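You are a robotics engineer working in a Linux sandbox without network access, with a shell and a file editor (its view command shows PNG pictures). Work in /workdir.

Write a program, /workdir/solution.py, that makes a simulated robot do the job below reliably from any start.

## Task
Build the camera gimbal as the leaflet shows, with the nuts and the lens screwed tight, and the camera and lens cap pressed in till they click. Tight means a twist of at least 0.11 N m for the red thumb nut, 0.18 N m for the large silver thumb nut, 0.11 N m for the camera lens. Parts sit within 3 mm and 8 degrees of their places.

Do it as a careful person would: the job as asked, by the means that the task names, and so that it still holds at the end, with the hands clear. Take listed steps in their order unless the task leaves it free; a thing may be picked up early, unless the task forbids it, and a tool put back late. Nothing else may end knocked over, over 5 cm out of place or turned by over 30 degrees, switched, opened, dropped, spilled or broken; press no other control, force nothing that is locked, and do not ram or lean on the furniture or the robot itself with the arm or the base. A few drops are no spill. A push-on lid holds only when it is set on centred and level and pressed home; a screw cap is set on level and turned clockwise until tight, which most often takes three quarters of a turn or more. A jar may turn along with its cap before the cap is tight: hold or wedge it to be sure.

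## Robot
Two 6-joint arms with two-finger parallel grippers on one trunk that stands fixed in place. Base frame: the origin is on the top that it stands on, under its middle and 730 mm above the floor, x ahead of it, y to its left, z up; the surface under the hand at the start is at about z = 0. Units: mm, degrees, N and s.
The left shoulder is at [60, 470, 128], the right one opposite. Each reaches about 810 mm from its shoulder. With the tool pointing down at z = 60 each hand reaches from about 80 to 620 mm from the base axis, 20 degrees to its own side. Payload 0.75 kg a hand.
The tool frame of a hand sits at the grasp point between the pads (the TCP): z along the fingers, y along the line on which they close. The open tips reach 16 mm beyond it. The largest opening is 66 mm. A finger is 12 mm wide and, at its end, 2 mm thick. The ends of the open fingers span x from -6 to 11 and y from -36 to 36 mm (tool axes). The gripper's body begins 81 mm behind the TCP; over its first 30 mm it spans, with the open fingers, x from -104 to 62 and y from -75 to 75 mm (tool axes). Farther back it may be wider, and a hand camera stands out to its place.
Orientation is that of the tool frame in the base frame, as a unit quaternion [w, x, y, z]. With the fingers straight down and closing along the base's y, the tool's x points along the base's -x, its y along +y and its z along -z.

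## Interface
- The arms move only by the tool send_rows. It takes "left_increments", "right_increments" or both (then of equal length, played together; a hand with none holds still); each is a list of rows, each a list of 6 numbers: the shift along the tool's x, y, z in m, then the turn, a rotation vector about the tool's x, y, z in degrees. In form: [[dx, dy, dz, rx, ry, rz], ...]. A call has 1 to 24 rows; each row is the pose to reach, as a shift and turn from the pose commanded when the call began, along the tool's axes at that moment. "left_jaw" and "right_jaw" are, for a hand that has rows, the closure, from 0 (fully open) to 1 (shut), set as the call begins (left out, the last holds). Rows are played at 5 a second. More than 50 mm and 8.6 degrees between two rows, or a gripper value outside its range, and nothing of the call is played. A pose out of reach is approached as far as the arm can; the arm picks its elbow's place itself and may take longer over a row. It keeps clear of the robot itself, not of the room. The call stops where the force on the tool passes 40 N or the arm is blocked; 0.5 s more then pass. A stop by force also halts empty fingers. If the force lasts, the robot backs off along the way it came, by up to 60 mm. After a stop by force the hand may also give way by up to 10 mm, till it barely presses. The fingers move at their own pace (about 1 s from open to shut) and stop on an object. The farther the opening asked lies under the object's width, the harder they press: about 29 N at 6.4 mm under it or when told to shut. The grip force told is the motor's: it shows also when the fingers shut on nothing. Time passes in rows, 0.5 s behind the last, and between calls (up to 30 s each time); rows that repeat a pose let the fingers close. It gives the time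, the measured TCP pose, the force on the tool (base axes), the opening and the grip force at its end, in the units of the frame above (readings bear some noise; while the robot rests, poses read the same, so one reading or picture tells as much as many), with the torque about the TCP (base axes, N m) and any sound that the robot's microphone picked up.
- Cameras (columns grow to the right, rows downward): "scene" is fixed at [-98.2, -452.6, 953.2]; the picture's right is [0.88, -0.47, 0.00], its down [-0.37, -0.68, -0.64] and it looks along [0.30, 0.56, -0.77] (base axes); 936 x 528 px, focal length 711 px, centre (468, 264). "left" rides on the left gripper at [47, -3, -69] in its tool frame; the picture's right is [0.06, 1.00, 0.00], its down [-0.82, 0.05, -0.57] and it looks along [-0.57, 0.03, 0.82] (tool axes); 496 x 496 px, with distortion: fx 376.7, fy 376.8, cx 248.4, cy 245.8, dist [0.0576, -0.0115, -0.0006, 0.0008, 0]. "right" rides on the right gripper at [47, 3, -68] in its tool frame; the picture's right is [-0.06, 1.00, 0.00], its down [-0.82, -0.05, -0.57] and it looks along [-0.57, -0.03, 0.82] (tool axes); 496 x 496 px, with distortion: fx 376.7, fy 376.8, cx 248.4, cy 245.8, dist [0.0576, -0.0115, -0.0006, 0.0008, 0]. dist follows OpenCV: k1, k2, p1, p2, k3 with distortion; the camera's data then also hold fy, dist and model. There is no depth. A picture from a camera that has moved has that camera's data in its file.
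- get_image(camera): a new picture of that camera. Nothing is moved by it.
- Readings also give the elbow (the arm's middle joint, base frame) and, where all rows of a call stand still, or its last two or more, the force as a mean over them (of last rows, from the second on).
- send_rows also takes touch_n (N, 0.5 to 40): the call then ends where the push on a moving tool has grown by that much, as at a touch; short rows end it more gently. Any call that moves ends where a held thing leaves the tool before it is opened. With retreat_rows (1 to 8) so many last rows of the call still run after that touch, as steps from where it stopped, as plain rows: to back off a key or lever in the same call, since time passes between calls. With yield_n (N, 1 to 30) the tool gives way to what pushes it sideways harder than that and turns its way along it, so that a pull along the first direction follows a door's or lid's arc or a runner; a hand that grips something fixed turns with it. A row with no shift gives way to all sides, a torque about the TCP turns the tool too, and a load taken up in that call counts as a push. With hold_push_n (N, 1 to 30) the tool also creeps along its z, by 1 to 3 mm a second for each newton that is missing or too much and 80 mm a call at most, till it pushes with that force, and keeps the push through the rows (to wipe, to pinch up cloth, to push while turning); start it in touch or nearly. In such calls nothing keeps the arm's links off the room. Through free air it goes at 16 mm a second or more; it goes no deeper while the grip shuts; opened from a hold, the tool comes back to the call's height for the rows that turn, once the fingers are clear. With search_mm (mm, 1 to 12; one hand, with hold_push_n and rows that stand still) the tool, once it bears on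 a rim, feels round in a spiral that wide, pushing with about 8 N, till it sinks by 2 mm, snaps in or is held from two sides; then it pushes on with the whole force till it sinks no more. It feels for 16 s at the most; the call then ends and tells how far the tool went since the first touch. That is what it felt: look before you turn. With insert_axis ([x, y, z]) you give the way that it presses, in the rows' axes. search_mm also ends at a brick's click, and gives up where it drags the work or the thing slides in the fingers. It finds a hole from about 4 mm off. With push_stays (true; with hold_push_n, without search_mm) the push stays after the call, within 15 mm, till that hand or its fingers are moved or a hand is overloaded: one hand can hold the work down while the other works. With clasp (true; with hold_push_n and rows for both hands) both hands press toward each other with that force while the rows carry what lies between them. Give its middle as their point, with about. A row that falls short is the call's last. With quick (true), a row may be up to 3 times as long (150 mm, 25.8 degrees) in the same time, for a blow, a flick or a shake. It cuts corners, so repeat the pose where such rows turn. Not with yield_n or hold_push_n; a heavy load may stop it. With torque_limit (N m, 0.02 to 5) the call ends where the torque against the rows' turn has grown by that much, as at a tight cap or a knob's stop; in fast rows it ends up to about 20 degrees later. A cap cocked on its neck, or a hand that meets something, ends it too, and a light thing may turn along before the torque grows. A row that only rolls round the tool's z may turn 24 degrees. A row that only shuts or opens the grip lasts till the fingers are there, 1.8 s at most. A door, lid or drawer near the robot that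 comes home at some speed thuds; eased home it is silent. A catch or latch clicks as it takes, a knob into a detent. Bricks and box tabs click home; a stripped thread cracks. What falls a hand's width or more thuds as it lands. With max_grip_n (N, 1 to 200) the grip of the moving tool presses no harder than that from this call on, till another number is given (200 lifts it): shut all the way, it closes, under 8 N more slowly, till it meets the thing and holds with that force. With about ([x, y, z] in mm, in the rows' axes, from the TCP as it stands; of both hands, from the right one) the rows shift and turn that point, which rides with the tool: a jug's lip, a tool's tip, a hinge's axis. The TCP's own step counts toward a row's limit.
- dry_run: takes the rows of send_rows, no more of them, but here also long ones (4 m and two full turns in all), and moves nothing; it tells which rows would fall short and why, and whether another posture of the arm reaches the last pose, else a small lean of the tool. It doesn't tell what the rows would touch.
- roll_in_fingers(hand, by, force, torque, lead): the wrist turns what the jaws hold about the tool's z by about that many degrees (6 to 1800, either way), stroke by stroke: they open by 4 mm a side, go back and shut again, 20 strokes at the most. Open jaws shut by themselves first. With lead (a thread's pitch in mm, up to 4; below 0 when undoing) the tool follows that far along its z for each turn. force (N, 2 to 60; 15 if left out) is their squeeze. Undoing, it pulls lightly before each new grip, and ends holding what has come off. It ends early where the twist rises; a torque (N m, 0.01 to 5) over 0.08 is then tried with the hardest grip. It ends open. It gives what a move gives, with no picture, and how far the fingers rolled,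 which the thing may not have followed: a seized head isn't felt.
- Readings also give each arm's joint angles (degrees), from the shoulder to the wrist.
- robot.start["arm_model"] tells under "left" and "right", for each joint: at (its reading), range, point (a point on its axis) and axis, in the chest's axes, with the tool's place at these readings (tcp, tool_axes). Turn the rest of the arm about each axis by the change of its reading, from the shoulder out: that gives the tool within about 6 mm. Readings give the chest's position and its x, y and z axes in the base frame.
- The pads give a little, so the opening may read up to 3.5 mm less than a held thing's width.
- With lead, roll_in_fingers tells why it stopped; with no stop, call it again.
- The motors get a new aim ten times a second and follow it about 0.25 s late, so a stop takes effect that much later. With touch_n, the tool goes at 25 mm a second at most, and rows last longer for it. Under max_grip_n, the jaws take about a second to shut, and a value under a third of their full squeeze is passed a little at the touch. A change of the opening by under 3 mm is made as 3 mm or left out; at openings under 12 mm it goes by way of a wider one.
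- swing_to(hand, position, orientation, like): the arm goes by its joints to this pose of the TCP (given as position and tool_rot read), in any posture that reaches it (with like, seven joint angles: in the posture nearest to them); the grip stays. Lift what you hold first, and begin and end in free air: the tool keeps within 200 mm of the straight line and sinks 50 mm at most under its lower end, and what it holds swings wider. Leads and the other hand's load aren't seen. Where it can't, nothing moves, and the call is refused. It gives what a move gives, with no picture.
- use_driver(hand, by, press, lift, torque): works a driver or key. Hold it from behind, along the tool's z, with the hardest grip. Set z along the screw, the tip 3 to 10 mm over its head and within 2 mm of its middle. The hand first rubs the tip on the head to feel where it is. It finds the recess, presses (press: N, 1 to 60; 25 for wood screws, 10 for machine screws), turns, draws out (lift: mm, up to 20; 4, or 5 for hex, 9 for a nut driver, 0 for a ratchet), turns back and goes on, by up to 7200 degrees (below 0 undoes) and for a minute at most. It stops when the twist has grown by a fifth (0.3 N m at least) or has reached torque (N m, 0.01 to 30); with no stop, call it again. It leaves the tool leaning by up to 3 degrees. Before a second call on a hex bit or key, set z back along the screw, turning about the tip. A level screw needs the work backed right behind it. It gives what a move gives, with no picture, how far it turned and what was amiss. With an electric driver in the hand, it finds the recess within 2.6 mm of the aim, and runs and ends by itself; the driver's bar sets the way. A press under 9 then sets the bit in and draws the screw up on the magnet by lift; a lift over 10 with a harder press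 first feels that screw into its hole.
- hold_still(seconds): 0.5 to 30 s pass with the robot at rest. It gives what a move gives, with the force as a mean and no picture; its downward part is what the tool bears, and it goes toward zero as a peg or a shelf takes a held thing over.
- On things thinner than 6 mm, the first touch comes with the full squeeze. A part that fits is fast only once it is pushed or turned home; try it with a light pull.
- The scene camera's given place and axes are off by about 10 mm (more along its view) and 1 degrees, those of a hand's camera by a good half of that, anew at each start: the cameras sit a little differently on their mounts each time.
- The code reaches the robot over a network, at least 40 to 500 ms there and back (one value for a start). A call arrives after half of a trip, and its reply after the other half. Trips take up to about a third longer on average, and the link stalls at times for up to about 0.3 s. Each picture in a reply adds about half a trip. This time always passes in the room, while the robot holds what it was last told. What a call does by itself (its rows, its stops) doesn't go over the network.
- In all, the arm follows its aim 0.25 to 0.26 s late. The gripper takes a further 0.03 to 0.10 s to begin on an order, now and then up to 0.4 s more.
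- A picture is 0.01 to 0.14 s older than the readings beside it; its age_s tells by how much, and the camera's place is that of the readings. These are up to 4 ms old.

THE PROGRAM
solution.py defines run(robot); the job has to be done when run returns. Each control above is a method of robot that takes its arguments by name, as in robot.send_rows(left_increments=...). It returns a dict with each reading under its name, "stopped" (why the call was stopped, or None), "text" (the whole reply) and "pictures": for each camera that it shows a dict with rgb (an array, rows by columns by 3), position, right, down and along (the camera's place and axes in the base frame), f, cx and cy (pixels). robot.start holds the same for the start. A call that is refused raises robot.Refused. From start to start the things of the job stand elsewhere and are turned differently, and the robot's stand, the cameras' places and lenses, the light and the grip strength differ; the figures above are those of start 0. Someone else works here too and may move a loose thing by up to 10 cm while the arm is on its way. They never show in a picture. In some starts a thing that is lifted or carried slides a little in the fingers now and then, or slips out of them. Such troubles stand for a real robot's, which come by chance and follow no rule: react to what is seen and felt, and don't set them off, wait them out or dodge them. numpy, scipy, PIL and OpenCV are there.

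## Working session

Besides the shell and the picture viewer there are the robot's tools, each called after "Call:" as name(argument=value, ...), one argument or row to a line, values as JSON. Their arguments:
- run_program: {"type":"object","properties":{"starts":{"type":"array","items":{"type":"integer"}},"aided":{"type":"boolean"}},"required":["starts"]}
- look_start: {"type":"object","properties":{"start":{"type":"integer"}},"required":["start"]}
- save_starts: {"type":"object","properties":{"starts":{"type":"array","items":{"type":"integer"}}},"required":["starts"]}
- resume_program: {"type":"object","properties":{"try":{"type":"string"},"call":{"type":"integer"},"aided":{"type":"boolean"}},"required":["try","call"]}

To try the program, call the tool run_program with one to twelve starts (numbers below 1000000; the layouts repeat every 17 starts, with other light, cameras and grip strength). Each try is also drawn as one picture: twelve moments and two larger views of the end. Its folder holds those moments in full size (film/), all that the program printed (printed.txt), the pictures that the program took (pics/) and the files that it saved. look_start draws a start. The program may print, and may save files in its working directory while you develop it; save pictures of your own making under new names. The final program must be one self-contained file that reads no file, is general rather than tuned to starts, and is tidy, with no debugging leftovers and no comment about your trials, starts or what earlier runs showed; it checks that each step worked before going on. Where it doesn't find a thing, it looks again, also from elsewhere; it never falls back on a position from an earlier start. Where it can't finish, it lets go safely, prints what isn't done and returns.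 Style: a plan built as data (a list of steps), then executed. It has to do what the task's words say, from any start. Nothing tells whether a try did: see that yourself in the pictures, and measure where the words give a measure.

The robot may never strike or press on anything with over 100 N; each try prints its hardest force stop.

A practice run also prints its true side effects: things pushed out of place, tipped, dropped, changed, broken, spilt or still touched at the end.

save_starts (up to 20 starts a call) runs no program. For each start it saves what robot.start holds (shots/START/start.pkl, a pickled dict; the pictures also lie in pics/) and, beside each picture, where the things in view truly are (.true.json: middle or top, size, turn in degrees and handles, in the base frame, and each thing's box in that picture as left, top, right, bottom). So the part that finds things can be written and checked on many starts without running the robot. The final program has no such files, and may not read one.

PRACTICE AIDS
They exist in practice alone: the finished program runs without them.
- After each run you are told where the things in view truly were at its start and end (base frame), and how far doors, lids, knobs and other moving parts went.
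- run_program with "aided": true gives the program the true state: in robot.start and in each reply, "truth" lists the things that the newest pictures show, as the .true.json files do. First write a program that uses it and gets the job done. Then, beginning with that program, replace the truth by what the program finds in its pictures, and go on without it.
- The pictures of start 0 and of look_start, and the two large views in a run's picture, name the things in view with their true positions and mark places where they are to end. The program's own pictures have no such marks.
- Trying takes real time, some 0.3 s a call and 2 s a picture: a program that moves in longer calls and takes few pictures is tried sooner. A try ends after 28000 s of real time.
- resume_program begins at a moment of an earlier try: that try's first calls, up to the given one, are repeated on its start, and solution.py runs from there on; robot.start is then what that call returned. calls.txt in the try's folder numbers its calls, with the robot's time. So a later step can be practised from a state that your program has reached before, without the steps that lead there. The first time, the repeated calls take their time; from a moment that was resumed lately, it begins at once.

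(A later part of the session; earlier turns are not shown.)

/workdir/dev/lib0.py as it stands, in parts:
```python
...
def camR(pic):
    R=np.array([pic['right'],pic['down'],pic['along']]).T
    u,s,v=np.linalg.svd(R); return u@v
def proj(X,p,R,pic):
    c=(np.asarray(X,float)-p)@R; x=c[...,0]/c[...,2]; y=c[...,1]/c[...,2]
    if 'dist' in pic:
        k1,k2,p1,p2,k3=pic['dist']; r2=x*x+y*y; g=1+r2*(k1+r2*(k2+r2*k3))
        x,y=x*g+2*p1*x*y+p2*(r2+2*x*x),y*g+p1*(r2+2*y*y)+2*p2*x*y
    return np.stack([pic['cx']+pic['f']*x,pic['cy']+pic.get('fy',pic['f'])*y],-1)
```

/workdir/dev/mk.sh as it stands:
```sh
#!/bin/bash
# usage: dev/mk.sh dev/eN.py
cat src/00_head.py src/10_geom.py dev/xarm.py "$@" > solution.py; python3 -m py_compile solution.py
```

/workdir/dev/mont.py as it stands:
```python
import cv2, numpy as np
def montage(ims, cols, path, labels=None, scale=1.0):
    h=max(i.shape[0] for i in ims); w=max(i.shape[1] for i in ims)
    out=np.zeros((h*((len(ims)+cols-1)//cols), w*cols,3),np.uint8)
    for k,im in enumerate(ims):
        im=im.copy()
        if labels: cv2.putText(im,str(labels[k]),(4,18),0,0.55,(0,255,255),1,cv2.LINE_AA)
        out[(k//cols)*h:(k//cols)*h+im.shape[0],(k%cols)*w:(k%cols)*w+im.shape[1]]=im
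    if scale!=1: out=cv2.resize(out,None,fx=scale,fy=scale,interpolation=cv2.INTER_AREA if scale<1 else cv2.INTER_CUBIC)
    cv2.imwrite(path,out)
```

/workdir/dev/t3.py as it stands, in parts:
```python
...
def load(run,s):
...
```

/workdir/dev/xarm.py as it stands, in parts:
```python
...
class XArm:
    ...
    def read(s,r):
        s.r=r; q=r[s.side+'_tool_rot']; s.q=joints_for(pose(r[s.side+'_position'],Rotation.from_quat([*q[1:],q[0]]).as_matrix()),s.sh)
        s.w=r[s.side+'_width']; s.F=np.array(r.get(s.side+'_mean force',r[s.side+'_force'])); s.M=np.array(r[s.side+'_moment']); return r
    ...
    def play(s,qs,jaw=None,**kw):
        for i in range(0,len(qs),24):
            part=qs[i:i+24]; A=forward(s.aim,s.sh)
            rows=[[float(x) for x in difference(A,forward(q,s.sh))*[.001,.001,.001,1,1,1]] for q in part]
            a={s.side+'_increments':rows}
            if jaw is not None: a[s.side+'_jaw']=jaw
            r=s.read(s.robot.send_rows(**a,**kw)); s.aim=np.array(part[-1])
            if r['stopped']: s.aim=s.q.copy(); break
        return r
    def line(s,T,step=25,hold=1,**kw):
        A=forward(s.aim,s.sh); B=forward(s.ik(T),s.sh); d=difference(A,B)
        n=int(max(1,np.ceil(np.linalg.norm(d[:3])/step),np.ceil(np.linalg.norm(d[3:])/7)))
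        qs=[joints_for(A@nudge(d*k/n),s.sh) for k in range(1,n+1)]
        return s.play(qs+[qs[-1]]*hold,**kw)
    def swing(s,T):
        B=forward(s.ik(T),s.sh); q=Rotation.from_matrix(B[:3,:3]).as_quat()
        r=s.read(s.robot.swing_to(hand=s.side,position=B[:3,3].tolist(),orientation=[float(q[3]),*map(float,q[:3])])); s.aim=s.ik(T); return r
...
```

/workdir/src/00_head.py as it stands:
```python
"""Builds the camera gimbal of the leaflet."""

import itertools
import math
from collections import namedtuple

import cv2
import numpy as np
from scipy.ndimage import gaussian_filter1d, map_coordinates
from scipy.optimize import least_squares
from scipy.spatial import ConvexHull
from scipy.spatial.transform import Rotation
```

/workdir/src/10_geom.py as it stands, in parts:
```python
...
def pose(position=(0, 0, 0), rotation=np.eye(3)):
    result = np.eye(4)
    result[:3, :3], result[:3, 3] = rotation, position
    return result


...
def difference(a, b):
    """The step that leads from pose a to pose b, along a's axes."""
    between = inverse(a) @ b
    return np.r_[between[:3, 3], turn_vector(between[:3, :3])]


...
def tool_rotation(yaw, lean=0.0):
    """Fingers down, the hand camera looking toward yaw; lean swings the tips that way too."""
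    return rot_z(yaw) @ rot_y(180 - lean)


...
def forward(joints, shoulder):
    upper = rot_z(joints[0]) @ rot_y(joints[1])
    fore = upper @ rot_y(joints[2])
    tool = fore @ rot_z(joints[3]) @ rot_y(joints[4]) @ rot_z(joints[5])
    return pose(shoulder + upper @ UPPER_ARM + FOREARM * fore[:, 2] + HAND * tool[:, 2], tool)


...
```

```bash
cd /workdir && head -c 5000 runs/008_start0/printed.txt
```

```text
/workdir/runs/008_start0 True <class 'list'> [{'name': 'gimbal mounting plate', 'centre': [267.0, 248.0, 24.0], 'size': [124.0, 100.0, 47.0], 'yaw': 96.0, 'tilt': 0, 'foot_top_z': [0.0, 47.0]}, {'name': 'tall blue damper', 'centre': [299.0, 5.0, 8.0], 'size': [18.0, 18.0, 16.0], 'yaw': 125.0, 'tilt': 0, 'foot_top_z': [0.0, 16.0]}, {'name': 'short white damper', 'centre': [357.0, 322.0, 6.0], 'size': [18.0, 18.0, 12.0], 'yaw': 93.0, 'tilt': 0, 'foot_top_z': [0.0, 12.0]}, {'name': 'tall blue damper', 'centre': [224.0, -6.0, 8.0], 'size': [18.0, 18.0, 16.0], 'yaw': -95.0, 'tilt': 0, 'foot_top_z': [0.0, 16.0]}, {'name': 'short white damper',
swing t 2.4 p [226.05  -3.38  83.07] w 66.1 g 0.1 F [-1.6  4.5 -0.6] M [0.12 0.   0.  ] None []
[ 0.5   5.3  -7.03  1.13  0.44  0.12]
(7, array([-0.98,  0.71, -1.25,  0.51, -0.11,  0.01]))
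[-0.29 -2.28 14.74 -1.28 -0.64 -0.19] (7, array([ 0.48,  0.51, -3.18,  0.15, -0.01, -0.05]))
grip t 29.4 p [226.04  -7.77  16.92] w 16.4 g 10.9 F [ 1.12 -2.13  0.12] M [-0.09 -0.02 -0.04] None []
lift t 31.4 p [224.75  -2.83  74.76] w 16.4 g 11.6 F [-0.3  0.8 -2.7] M [-0.06 -0.06  0.  ] None []
{'name': 'tall blue damper', 'centre': [223.0, -1.0, 66.0], 'size': [18.0, 18.0, 16.0], 'yaw': -95.0, 'tilt': 3, 'foot_top_z': [58.0, 75.0]} [ 2.   -0.7   8.87] [ 2.51 -0.91  8.93]
(1, array([ 0.2 ,  0.38, -0.12,  0.15,  0.15, -0.2 ]))
over t 38.1 p [238.24 197.19  67.8 ] w 16.4 g 11.3 F [ 0.4 -1.2  1.1] M [0.06 0.06 0.04] None []
[{'name': 'gimbal mounting plate', 'centre': [267.0, 248.0, 24.0], 'size': [124.0, 100.0, 47.0], 'yaw': 96.0, 'tilt': 0, 'foot_top_z': [0.0, 47.0]}]
search t 46.5 p [237.33 196.27  22.22] w 17.1 g 12.5 F [-0.47 -1.36  3.8 ] M [0.04 0.04 0.04] stopped in row 4 (left hand): it sank and bears again, or is held from two sides; the commanded pose is now the measured one ['the left tool went since the first touch: [-0.8, -0.3, -40.4]', 'stopped in row 4 (left hand): it sank and bears again, or is held from two sides; the commanded pose is now the measured one']
[ -0.71  -0.54 -41.71  -0.28   0.05  -0.08]
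[{'name': 'gimbal mounting plate', 'centre': [267.0, 248.0, 24.0], 'size': [124.0, 100.0, 47.0], 'yaw': 96.0, 'tilt': 0, 'foot_top_z': [0.0, 47.0]}] [[299.0, 5.0, 8.0], [236.0, 198.0, 14.0], [351.0, -31.0, 8.0], [431.0, 83.0, 8.0]]
push t 49.6 p [237.62 195.77  22.21] w 17.1 g 13.3 F [-0.3   0.34  5.7 ] M [0.09 0.06 0.04] None []
open t 51.2 p [237.52 195.78  22.31] w 30.1 g 0.0 F [-0.24 -0.37  0.59] M [-0.02 -0.07 -0.01] None []
up t 53.4 p [236.7  198.71 102.35] w 30.1 g 0.0 F [-0.5 -0.3 -2.6] M [-0.11 -0.03 -0.03] None []
[{'name': 'gimbal mounting plate', 'centre': [267.0, 248.0, 24.0], 'size': [124.0, 100.0, 47.0], 'yaw': 96.0, 'tilt': 0, 'foot_top_z': [0.0, 47.0]}] [[299.0, 5.0, 8.0], [236.0, 198.0, 14.0], [351.0, -31.0, 8.0], [431.0, 83.0, 8.0]]
swing t 55.9 p [299.91   6.13  82.64] w 30.1 g 0.1 F [-2.3  5.6 -1.3] M [-0.12 -0.01  0.  ] None []
[-0.64  3.82 -7.46  0.69  0.44  0.18]
(7, array([-0.52, -1.29,  2.81, -0.44, -0.08, -0.03]))
[ 0.81 -3.8  19.51 -1.68 -0.81 -0.07] (3, array([ 0.57,  0.11, -0.81,  0.24,  0.2 ,  0.01]))
grip t 77.1 p [301.63   2.12  19.5 ] w 16.4 g 10.1 F [-2.4   4.62  0.08] M [-0.04  0.01  0.02] None []
lift t 79.0 p [299.5    6.89  72.73] w 16.4 g 9.9 F [ 0.1  0.3 -2.5] M [-0.08 -0.06  0.  ] None []
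{'name': 'tall blue damper', 'centre': [297.0, 11.0, 62.0], 'size': [18.0, 18.0, 16.0], 'yaw': 124.0, 'tilt': 3, 'foot_top_z': [53.0, 71.0]} [ 4.21 -0.18 10.97] [ 3.76 -0.85 11.51]
(7, array([-1.41, -0.88, -0.56,  0.09, -0.05, -0.01]))
over t 94.0 p [310.81 202.34  69.95] w 16.4 g 10.8 F [ 0.4 -0.4 -2.3] M [-0.05 -0.1   0.02] None []
[{'name': 'gimbal mounting plate', 'centre': [267.0, 248.0, 24.0], 'size': [124.0, 100.0, 47.0], 'yaw': 96.0, 'tilt': 0, 'foot_top_z': [0.0, 47.0]}]
search t 114.3 p [308.77 201.89  24.66] w 17.1 g 11.7 F [ 1.15 -0.27  6.42] M [ 0.   -0.07  0.01] stopped in row 4 (left hand): it sank and bears again, or is held from two sides; the commanded pose is now the measured one ['the left tool went since the first touch: [-4.3, 2.1, -41.3]', 'stopped in row 4 (left hand): it sank and bears again, or is held from two sides; the commanded pose is now the measured one']
[ -3.45  -1.34 -41.86  -1.85  -0.46  -0.56]
[{'name': 'gimbal mounting plate', 'centre': [265.0, 246.0, 24.0], 'size': [124.0, 100.0, 47.0], 'yaw': 97.0, 'tilt': 0, 'foot_top_z': [0.0, 47.0]}] [[307.0, 205.0, 14.0], [234.0, 196.0, 14.0], [351.0, -31.0, 8.0], [431.0, 83.0, 8.0]]
push t 117.5 p [308.87 201.58  24.76] w 17.1 g 12.8 F [-1.41  1.31  5.6 ] M [ 0.05 -0.07  0.  ] None []
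open t 120.0 p [308.56 201.39  24.75] w 30.1 g 0.0 F [ 0.03 -0.01  0.67] M [ 0.09  0.04 -0.02] None []
up t 122.2 p [307.41 202.88 103.67] w 30.1 g 0.1 F [-0.1 -0.1 -2. ] M [-0.06 -0.06  0.03] None []
[{'name': 'gimbal mounting plate', 'centre': [265.0, 246.0, 24.0], 'size': [124.0, 100.0, 47.0], 'yaw': 97.0, 'tilt': 0, 'foot_top_z': [0.0, 47.0]}] [[307.0, 205.0, 14.0], [234.0, 196.0, 14.0], 
```

View /workdir/runs/008_start0/film.png

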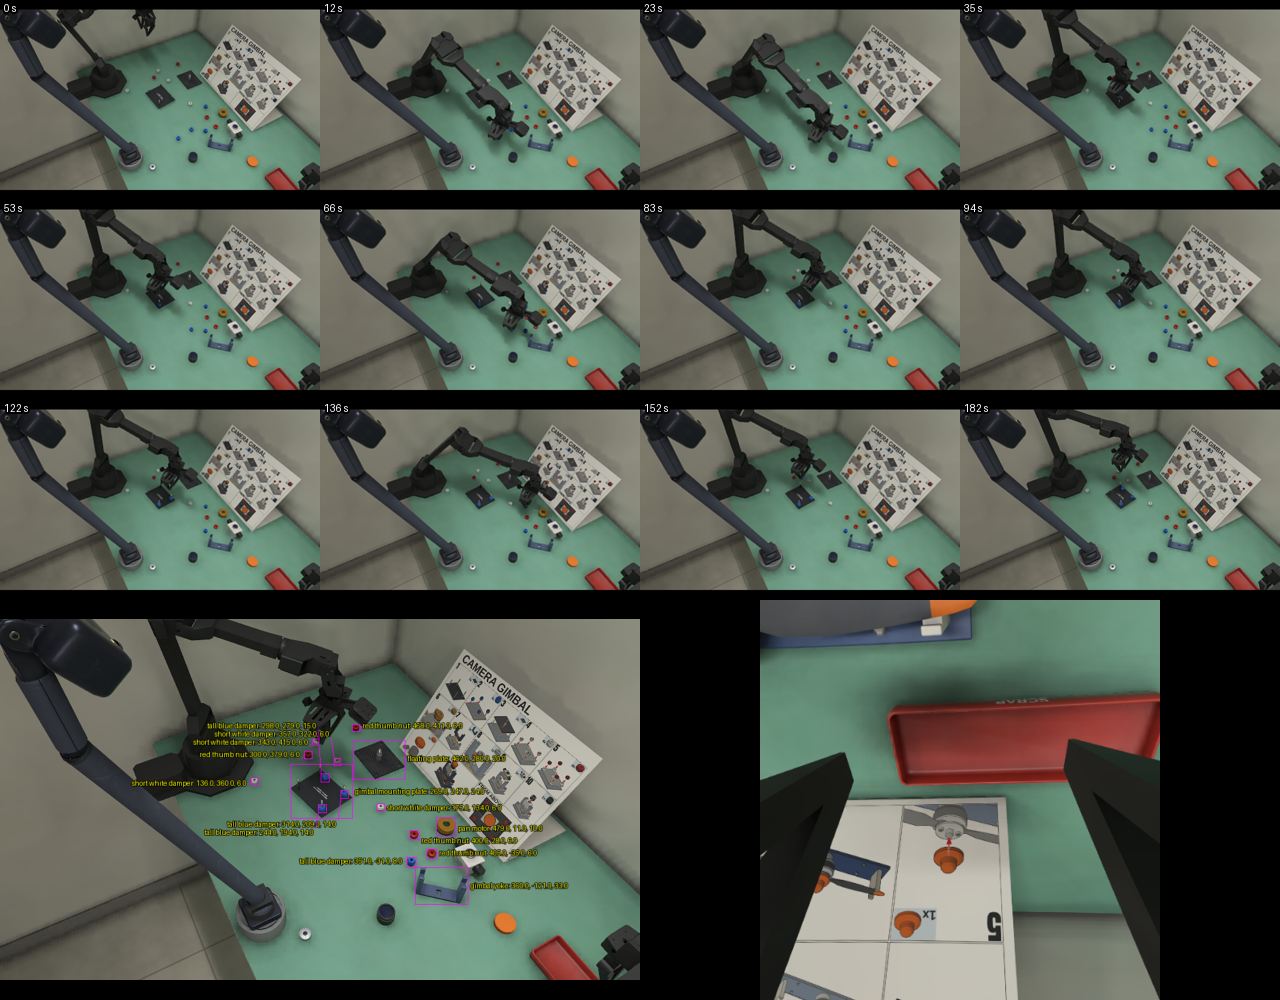

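```bash
cd /workdir
cat > dev/e7.py <<'EOF'
def run(robot):
    a=XArm(robot,'left'); a.e*=0; log=[]; rng=np.random.default_rng(1)
    for p,yaw in (((280,160,70),-50),((400,100,70),-20),((300,300,70),-90)):
        T=pose(p,tool_rotation(yaw)); a.swing(T); q0=a.aim.copy()
        B=np.array([.35,1.3,.7,.7,.7,.7])
        for k in range(6):
            q=q0+rng.uniform(-.7,.7,6)
            a.play([q+B*f*(-1)**i for i,f in enumerate(np.linspace(1.6,.15,22))]+[q]*2); log.append((p,'dither',q,a.q))
        for k in range(6):
            q=q0+rng.uniform(-.7,.7,6)
            a.play([q+B*f*(-1)**(i//2) for i,f in enumerate(np.linspace(1.2,.15,22))]+[q]*2); log.append((p,'slowdither',q,a.q))
        for s in (1,-1):
          for name,fs in (('fast',(2,2,0,0,0)),('ramp',(3,3,2.5,2,1.5,1,.5,0,0))):
            for k in range(5):
                q=q0+rng.uniform(-.7,.7,6)
                a.play([q-s*B*f*np.array([1.5,1,1,1,1,1]) for f in fs]); log.append((p,f'{name}{s}',q,a.q))
    for p in sorted({l[0] for l in log}):
        for n in sorted({l[1] for l in log}):
            L=[l for l in log if l[0]==p and l[1]==n]; d=np.array([l[2]-l[3] for l in L]); x=np.array([forward(l[3],a.sh)[:3,3]-forward(l[2],a.sh)[:3,3] for l in L])
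            print(p,n.ljust(10),d.mean(0),d.std(0),x.std(0))
    print('\n'*40)
EOF
dev/mk.sh dev/e7.py
```

```text
(no output)
```

Call:
run_program(
  starts=[0,17],
  aided=true,
)

```text
start 0: the program crashed; ended at 3 s after 2 calls; force stops 0; side effects: none; picture: runs/009_start0/film.png
truly, at the start (base frame, mm): gimbal mounting plate middle [267.0, 248.0, 24.0], turned 96.0 degrees; tall blue damper middle [299.0, 5.0, 8.0], turned 125.0 degrees; short white damper middle [357.0, 322.0, 6.0], turned 93.0 degrees; tall blue damper middle [224.0, -6.0, 8.0], turned -95.0 degrees; short white damper middle [136.0, 360.0, 6.0], turned -109.0 degrees; tall blue damper middle [351.0, -31.0, 8.0], turned 71.0 degrees; short white damper middle [375.0, 134.0, 6.0], turned 172.0 degrees; tall blue damper middle [431.0, 83.0, 8.0], turned 125.0 degrees; short white damper middle [343.0, 415.0, 6.0], turned 126.0 degrees; floating plate middle [462.0, 280.0, 20.0], turned -90.0 degrees; pan motor middle [479.0, 11.0, 10.0], turned -144.0 degrees; gimbal yoke middle [360.0, -121.0, 33.0], turned 138.0 degrees; red thumb nut middle [300.0, 379.0, 6.0], turned 64.0 degrees; red thumb nut middle [400.0, 28.0, 6.0], turned -59.0 degrees; red thumb nut middle [405.0, -35.0, 6.0], turned 101.0 degrees; red thumb nut middle [468.0, 411.0, 6.0], turned -3.0 degrees
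truly, at the end (base frame, mm): gimbal mounting plate middle [267.0, 248.0, 24.0], turned 96.0 degrees; tall blue damper middle [299.0, 5.0, 8.0], turned 125.0 degrees; short white damper middle [357.0, 322.0, 6.0], turned 93.0 degrees; tall blue damper middle [224.0, -6.0, 8.0], turned -95.0 degrees; short white damper middle [136.0, 360.0, 6.0], turned -109.0 degrees; tall blue damper middle [351.0, -31.0, 8.0], turned 71.0 degrees; short white damper middle [375.0, 134.0, 6.0], turned 172.0 degrees; tall blue damper middle [431.0, 83.0, 8.0], turned 125.0 degrees; short white damper middle [343.0, 415.0, 6.0], turned 126.0 degrees; floating plate middle [462.0, 280.0, 20.0], turned -90.0 degrees; pan motor middle [479.0, 11.0, 10.0], turned -144.0 degrees; gimbal yoke middle [360.0, -121.0, 33.0], turned 138.0 degrees; red thumb nut middle [300.0, 379.0, 6.0], turned 64.0 degrees; red thumb nut middle [400.0, 28.0, 6.0], turned -59.0 degrees; red thumb nut middle [405.0, -35.0, 6.0], turned 101.0 degrees; red thumb nut middle [468.0, 411.0, 6.0], turned -3.0 degrees
Traceback (most recent call last):
  File "solution.py", line 170, in run
    a.play([q+B*f*(-1)**i for i,f in enumerate(np.linspace(1.6,.15,22))]+[q]*2); log.append((p,'dither',q,a.q))
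    ~~~~~~^^^^^^^^^^^^^^^^^^^^^^^^^^^^^^^^^^^^^^^^^^^^^^^^^^^^^^^^^^^^^^^^^^^^^
  File "solution.py", line 138, in play
    r=s.read(s.robot.send_rows(**a,**kw)); s.aim=np.array(part[-1])
             ~~~~~~~~~~~~~~~~~^^^^^^^^^^
Refused: row 2 steps farther than a row can; nothing moved

start 17: the program crashed; ended at 2 s after 2 calls; force stops 0; side effects: none; picture: runs/009_start17/film.png
truly, at the start (base frame, mm): gimbal mounting plate middle [267.0, 248.0, 24.0], turned 96.0 degrees; tall blue damper middle [299.0, 5.0, 8.0], turned 125.0 degrees; short white damper middle [357.0, 322.0, 6.0], turned 93.0 degrees; tall blue damper middle [224.0, -6.0, 8.0], turned -95.0 degrees; short white damper middle [136.0, 360.0, 6.0], turned -109.0 degrees; tall blue damper middle [351.0, -31.0, 8.0], turned 71.0 degrees; short white damper middle [375.0, 134.0, 6.0], turned 172.0 degrees; tall blue damper middle [431.0, 83.0, 8.0], turned 125.0 degrees; short white damper middle [343.0, 415.0, 6.0], turned 126.0 degrees; floating plate middle [462.0, 280.0, 20.0], turned -90.0 degrees; pan motor middle [479.0, 11.0, 10.0], turned -144.0 degrees; gimbal yoke middle [360.0, -121.0, 33.0], turned 138.0 degrees; red thumb nut middle [300.0, 379.0, 6.0], turned 64.0 degrees; red thumb nut middle [400.0, 28.0, 6.0], turned -59.0 degrees; red thumb nut middle [405.0, -35.0, 6.0], turned 101.0 degrees; red thumb nut middle [468.0, 411.0, 6.0], turned -3.0 degrees
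truly, at the end (base frame, mm): gimbal mounting plate middle [267.0, 248.0, 24.0], turned 96.0 degrees; tall blue damper middle [299.0, 5.0, 8.0], turned 125.0 degrees; short white damper middle [357.0, 322.0, 6.0], turned 93.0 degrees; tall blue damper middle [224.0, -6.0, 8.0], turned -95.0 degrees; short white damper middle [136.0, 360.0, 6.0], turned -109.0 degrees; tall blue damper middle [351.0, -31.0, 8.0], turned 71.0 degrees; short white damper middle [375.0, 134.0, 6.0], turned 172.0 degrees; tall blue damper middle [431.0, 83.0, 8.0], turned 125.0 degrees; short white damper middle [343.0, 415.0, 6.0], turned 126.0 degrees; floating plate middle [462.0, 280.0, 20.0], turned -90.0 degrees; pan motor middle [479.0, 11.0, 10.0], turned -144.0 degrees; gimbal yoke middle [360.0, -121.0, 33.0], turned 138.0 degrees; red thumb nut middle [300.0, 379.0, 6.0], turned 64.0 degrees; red thumb nut middle [400.0, 28.0, 6.0], turned -59.0 degrees; red thumb nut middle [405.0, -35.0, 6.0], turned 101.0 degrees; red thumb nut middle [468.0, 411.0, 6.0], turned -3.0 degrees
Traceback (most recent call last):
  File "solution.py", line 170, in run
    a.play([q+B*f*(-1)**i for i,f in enumerate(np.linspace(1.6,.15,22))]+[q]*2); log.append((p,'dither',q,a.q))
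    ~~~~~~^^^^^^^^^^^^^^^^^^^^^^^^^^^^^^^^^^^^^^^^^^^^^^^^^^^^^^^^^^^^^^^^^^^^^
  File "solution.py", line 138, in play
    r=s.read(s.robot.send_rows(**a,**kw)); s.aim=np.array(part[-1])
             ~~~~~~~~~~~~~~~~~^^^^^^^^^^
Refused: row 2 steps farther than a row can; nothing moved
```

```bash
cd /workdir && grep -h . runs/009*/printed.txt
```

```text
Traceback (most recent call last):
  File "solution.py", line 170, in run
    a.play([q+B*f*(-1)**i for i,f in enumerate(np.linspace(1.6,.15,22))]+[q]*2); log.append((p,'dither',q,a.q))
    ~~~~~~^^^^^^^^^^^^^^^^^^^^^^^^^^^^^^^^^^^^^^^^^^^^^^^^^^^^^^^^^^^^^^^^^^^^^
  File "solution.py", line 138, in play
    r=s.read(s.robot.send_rows(**a,**kw)); s.aim=np.array(part[-1])
             ~~~~~~~~~~~~~~~~~^^^^^^^^^^
Refused: row 2 steps farther than a row can; nothing moved
Traceback (most recent call last):
  File "solution.py", line 170, in run
    a.play([q+B*f*(-1)**i for i,f in enumerate(np.linspace(1.6,.15,22))]+[q]*2); log.append((p,'dither',q,a.q))
    ~~~~~~^^^^^^^^^^^^^^^^^^^^^^^^^^^^^^^^^^^^^^^^^^^^^^^^^^^^^^^^^^^^^^^^^^^^^
  File "solution.py", line 138, in play
    r=s.read(s.robot.send_rows(**a,**kw)); s.aim=np.array(part[-1])
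             ~~~~~~~~~~~~~~~~~^^^^^^^^^^
Refused: row 2 steps farther than a row can; nothing moved
```

```bash
cd /workdir && python3 - <<'EOF'
s=open('dev/xarm.py').read()
s=s.replace("""        for i in range(0,len(qs),24):
""","""        full=[]; last=s.aim
        for q in qs:
            d=difference(forward(last,s.sh),forward(q,s.sh)); n=int(max(1,np.ceil(np.linalg.norm(d[:3])/46),np.ceil(np.linalg.norm(d[3:])/8)))
            full+=[last+(q-last)*k/n for k in range(1,n+1)]; last=np.array(q)
        qs=full
        for i in range(0,len(qs),24):
""")
open('dev/xarm.py','w').write(s)
s=open('dev/e7.py').read()
s=s.replace("B=np.array([.35,1.3,.7,.7,.7,.7])","B=np.array([.35,1.3,-.7,.7,-.7,.7])")
open('dev/e7.py','w').write(s)
EOF
dev/mk.sh dev/e7.py
```

```text
(no output)
```

Call:
run_program(
  starts=[17],
  aided=true,
)

```text
start 17: the program ran to its end; ended at 321 s after 99 calls; force stops 0; side effects: none; picture: runs/010_start17/film.png
truly, at the start (base frame, mm): gimbal mounting plate middle [267.0, 248.0, 24.0], turned 96.0 degrees; tall blue damper middle [299.0, 5.0, 8.0], turned 125.0 degrees; short white damper middle [357.0, 322.0, 6.0], turned 93.0 degrees; tall blue damper middle [224.0, -6.0, 8.0], turned -95.0 degrees; short white damper middle [136.0, 360.0, 6.0], turned -109.0 degrees; tall blue damper middle [351.0, -31.0, 8.0], turned 71.0 degrees; short white damper middle [375.0, 134.0, 6.0], turned 172.0 degrees; tall blue damper middle [431.0, 83.0, 8.0], turned 125.0 degrees; short white damper middle [343.0, 415.0, 6.0], turned 126.0 degrees; floating plate middle [462.0, 280.0, 20.0], turned -90.0 degrees; pan motor middle [479.0, 11.0, 10.0], turned -144.0 degrees; gimbal yoke middle [360.0, -121.0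, 33.0], turned 138.0 degrees; red thumb nut middle [300.0, 379.0, 6.0], turned 64.0 degrees; red thumb nut middle [400.0, 28.0, 6.0], turned -59.0 degrees; red thumb nut middle [405.0, -35.0, 6.0], turned 101.0 degrees; red thumb nut middle [468.0, 411.0, 6.0], turned -3.0 degrees
truly, at the end (base frame, mm): gimbal mounting plate middle [267.0, 248.0, 24.0], turned 96.0 degrees; tall blue damper middle [299.0, 5.0, 8.0], turned 125.0 degrees; short white damper middle [357.0, 322.0, 6.0], turned 93.0 degrees; tall blue damper middle [224.0, -6.0, 8.0], turned -95.0 degrees; short white damper middle [136.0, 360.0, 6.0], turned -109.0 degrees; tall blue damper middle [351.0, -31.0, 8.0], turned 71.0 degrees; short white damper middle [375.0, 134.0, 6.0], turned 172.0 degrees; tall blue damper middle [431.0, 83.0, 8.0], turned 125.0 degrees; short white damper middle [343.0, 415.0, 6.0], turned 126.0 degrees; floating plate middle [462.0, 280.0, 20.0], turned -90.0 degrees; pan motor middle [479.0, 11.0, 10.0], turned -144.0 degrees; gimbal yoke middle [360.0, -121.0, 33.0], turned 138.0 degrees; red thumb nut middle [300.0, 379.0, 6.0], turned 64.0 degrees; red thumb nut middle [400.0, 28.0, 6.0], turned -59.0 degrees; red thumb nut middle [405.0, -35.0, 6.0], turned 101.0 degrees; red thumb nut middle [468.0, 411.0, 6.0], turned -3.0 degrees
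(280, 160, 70) dither     [ 0.05 -1.17 -0.25 -0.03 -0.15  0.13] [0.06 0.14 0.13 0.08 0.08 0.08] [0.47 0.58 0.94]
(280, 160, 70) fast-1     [-0.16 -1.97  0.02 -0.27  0.29 -0.12] [0.06 0.1  0.15 0.07 0.23 0.15] [0.54 0.41 0.61]
(280, 160, 70) fast1      [ 0.1  -0.1  -0.69  0.27 -0.32  0.1 ] [0.06 0.12 0.08 0.08 0.1  0.16] [0.63 0.42 0.51]
(280, 160, 70) ramp-1     [-0.13 -1.96  0.   -0.16  0.2  -0.13] [0.08 0.04 0.07 0.15 0.1  0.22] [0.55 0.18 0.41]
(280, 160, 70) ramp1      [ 0.08 -0.1  -0.79  0.18 -0.07  0.02] [0.09 0.07 0.09 0.11 0.14 0.12] [0.61 0.25 0.39]
(280, 160, 70) slowdither [ 0.01 -1.11 -0.25 -0.08 -0.09  0.02] [0.08 0.05 0.12 0.08 0.15 0.16] [0.37 0.42 0.44]
(300, 300, 70) dither     [ 0.08 -0.8  -0.27 -0.01 -0.01  0.08] [0.07 0.08 0.07 0.06 0.12 0.17] [0.31 0.36 0.27]
(300, 300, 70) fast-1     [-0.24 -1.7   0.16 -0.14  0.21 -0.2 ] [0.13 0.11 0.12 0.11 0.22 0.26] [0.34 0.58 0.59]
(300, 300, 70) fast1      [ 0.18 -0.21 -0.49  0.15 -0.33  0.09] [0.06 0.14 0.22 0.11 0.19 0.07] [0.55 0.68 0.51]
(300, 300, 70) ramp-1     [-0.14 -1.62  0.07 -0.22  0.19 -0.21] [0.09 0.06 0.09 0.03 0.15 0.14] [0.41 0.32 0.27]
(300, 300, 70) ramp1      [ 0.07 -0.02 -0.72  0.19 -0.22  0.11] [0.15 0.22 0.17 0.18 0.13 0.18] [0.53 0.25 0.46]
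(300, 300, 70) slowdither [ 0.02 -0.73 -0.32  0.01 -0.02  0.08] [0.06 0.06 0.13 0.09 0.15 0.09] [0.39 0.28 0.43]
(400, 100, 70) dither     [-0.06 -1.46 -0.27 -0.   -0.07 -0.05] [0.05 0.28 0.16 0.11 0.15 0.05] [0.64 0.46 2.58]
(400, 100, 70) fast-1     [-0.1  -2.51 -0.13 -0.14  0.29 -0.15] [0.08 0.19 0.35 0.09 0.16 0.21] [1.05 1.12 0.68]
(400, 100, 70) fast1      [ 0.05 -0.39 -0.67  0.08 -0.04  0.07] [0.13 0.13 0.16 0.08 0.17 0.13] [0.94 0.64 0.48]
(400, 100, 70) ramp-1     [-0.08 -2.51 -0.14 -0.23  0.34  0.04] [0.11 0.09 0.11 0.15 0.06 0.04] [0.66 0.24 0.38]
(400, 100, 70) ramp1      [ 0.12 -0.4  -0.57  0.1  -0.29  0.15] [0.05 0.13 0.24 0.05 0.18 0.14] [0.68 0.25 0.2 ]
(400, 100, 70) slowdither [-0.03 -1.48 -0.32  0.01  0.04 -0.04] [0.04 0.1  0.15 0.1  0.12 0.1 ] [0.51 0.64 0.78]
```

```bash
cd /workdir && grep -h . runs/010*/printed.txt
```

```text
(280, 160, 70) dither     [ 0.05 -1.17 -0.25 -0.03 -0.15  0.13] [0.06 0.14 0.13 0.08 0.08 0.08] [0.47 0.58 0.94]
(280, 160, 70) fast-1     [-0.16 -1.97  0.02 -0.27  0.29 -0.12] [0.06 0.1  0.15 0.07 0.23 0.15] [0.54 0.41 0.61]
(280, 160, 70) fast1      [ 0.1  -0.1  -0.69  0.27 -0.32  0.1 ] [0.06 0.12 0.08 0.08 0.1  0.16] [0.63 0.42 0.51]
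(280, 160, 70) ramp-1     [-0.13 -1.96  0.   -0.16  0.2  -0.13] [0.08 0.04 0.07 0.15 0.1  0.22] [0.55 0.18 0.41]
(280, 160, 70) ramp1      [ 0.08 -0.1  -0.79  0.18 -0.07  0.02] [0.09 0.07 0.09 0.11 0.14 0.12] [0.61 0.25 0.39]
(280, 160, 70) slowdither [ 0.01 -1.11 -0.25 -0.08 -0.09  0.02] [0.08 0.05 0.12 0.08 0.15 0.16] [0.37 0.42 0.44]
(300, 300, 70) dither     [ 0.08 -0.8  -0.27 -0.01 -0.01  0.08] [0.07 0.08 0.07 0.06 0.12 0.17] [0.31 0.36 0.27]
(300, 300, 70) fast-1     [-0.24 -1.7   0.16 -0.14  0.21 -0.2 ] [0.13 0.11 0.12 0.11 0.22 0.26] [0.34 0.58 0.59]
(300, 300, 70) fast1      [ 0.18 -0.21 -0.49  0.15 -0.33  0.09] [0.06 0.14 0.22 0.11 0.19 0.07] [0.55 0.68 0.51]
(300, 300, 70) ramp-1     [-0.14 -1.62  0.07 -0.22  0.19 -0.21] [0.09 0.06 0.09 0.03 0.15 0.14] [0.41 0.32 0.27]
(300, 300, 70) ramp1      [ 0.07 -0.02 -0.72  0.19 -0.22  0.11] [0.15 0.22 0.17 0.18 0.13 0.18] [0.53 0.25 0.46]
(300, 300, 70) slowdither [ 0.02 -0.73 -0.32  0.01 -0.02  0.08] [0.06 0.06 0.13 0.09 0.15 0.09] [0.39 0.28 0.43]
(400, 100, 70) dither     [-0.06 -1.46 -0.27 -0.   -0.07 -0.05] [0.05 0.28 0.16 0.11 0.15 0.05] [0.64 0.46 2.58]
(400, 100, 70) fast-1     [-0.1  -2.51 -0.13 -0.14  0.29 -0.15] [0.08 0.19 0.35 0.09 0.16 0.21] [1.05 1.12 0.68]
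(400, 100, 70) fast1      [ 0.05 -0.39 -0.67  0.08 -0.04  0.07] [0.13 0.13 0.16 0.08 0.17 0.13] [0.94 0.64 0.48]
(400, 100, 70) ramp-1     [-0.08 -2.51 -0.14 -0.23  0.34  0.04] [0.11 0.09 0.11 0.15 0.06 0.04] [0.66 0.24 0.38]
(400, 100, 70) ramp1      [ 0.12 -0.4  -0.57  0.1  -0.29  0.15] [0.05 0.13 0.24 0.05 0.18 0.14] [0.68 0.25 0.2 ]
(400, 100, 70) slowdither [-0.03 -1.48 -0.32  0.01  0.04 -0.04] [0.04 0.1  0.15 0.1  0.12 0.1 ] [0.51 0.64 0.78]
```

```bash
cd /workdir
cat > dev/t12.py <<'EOF'
exec(open('src/00_head.py').read()+open('src/10_geom.py').read())
from lib0 import pickle,proj,camR,json
from mont import montage
ims=[]
for s in range(17):
    st=pickle.load(open(f'shots/{s}/start.pkl','rb')); pic=st['pictures']['scene']
    X,Y=np.meshgrid(np.arange(720,-60,-2.5),np.arange(700,-620,-2.5),indexing='ij')
    U=proj(np.dstack([X,Y,0*X]),pic['position'],camR(pic),pic).astype(np.float32)
    im=cv2.remap(pic['rgb'][:,:,::-1],U[...,0],U[...,1],cv2.INTER_LINEAR)
    f=lambda x,y:(int((700-y)/2.5),int((720-x)/2.5))
    cv2.line(im,f(515,-150),f(515,265),(0,0,255))
    for y in(470,-470): cv2.circle(im,f(60,y),int(540/2.5),(0,255,255))
    ims.append(im)
montage(ims[:16],4,'view/a.png',list(range(16)),scale=.9)
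EOF
python3 dev/t12.py
```

```text
(no output)
```

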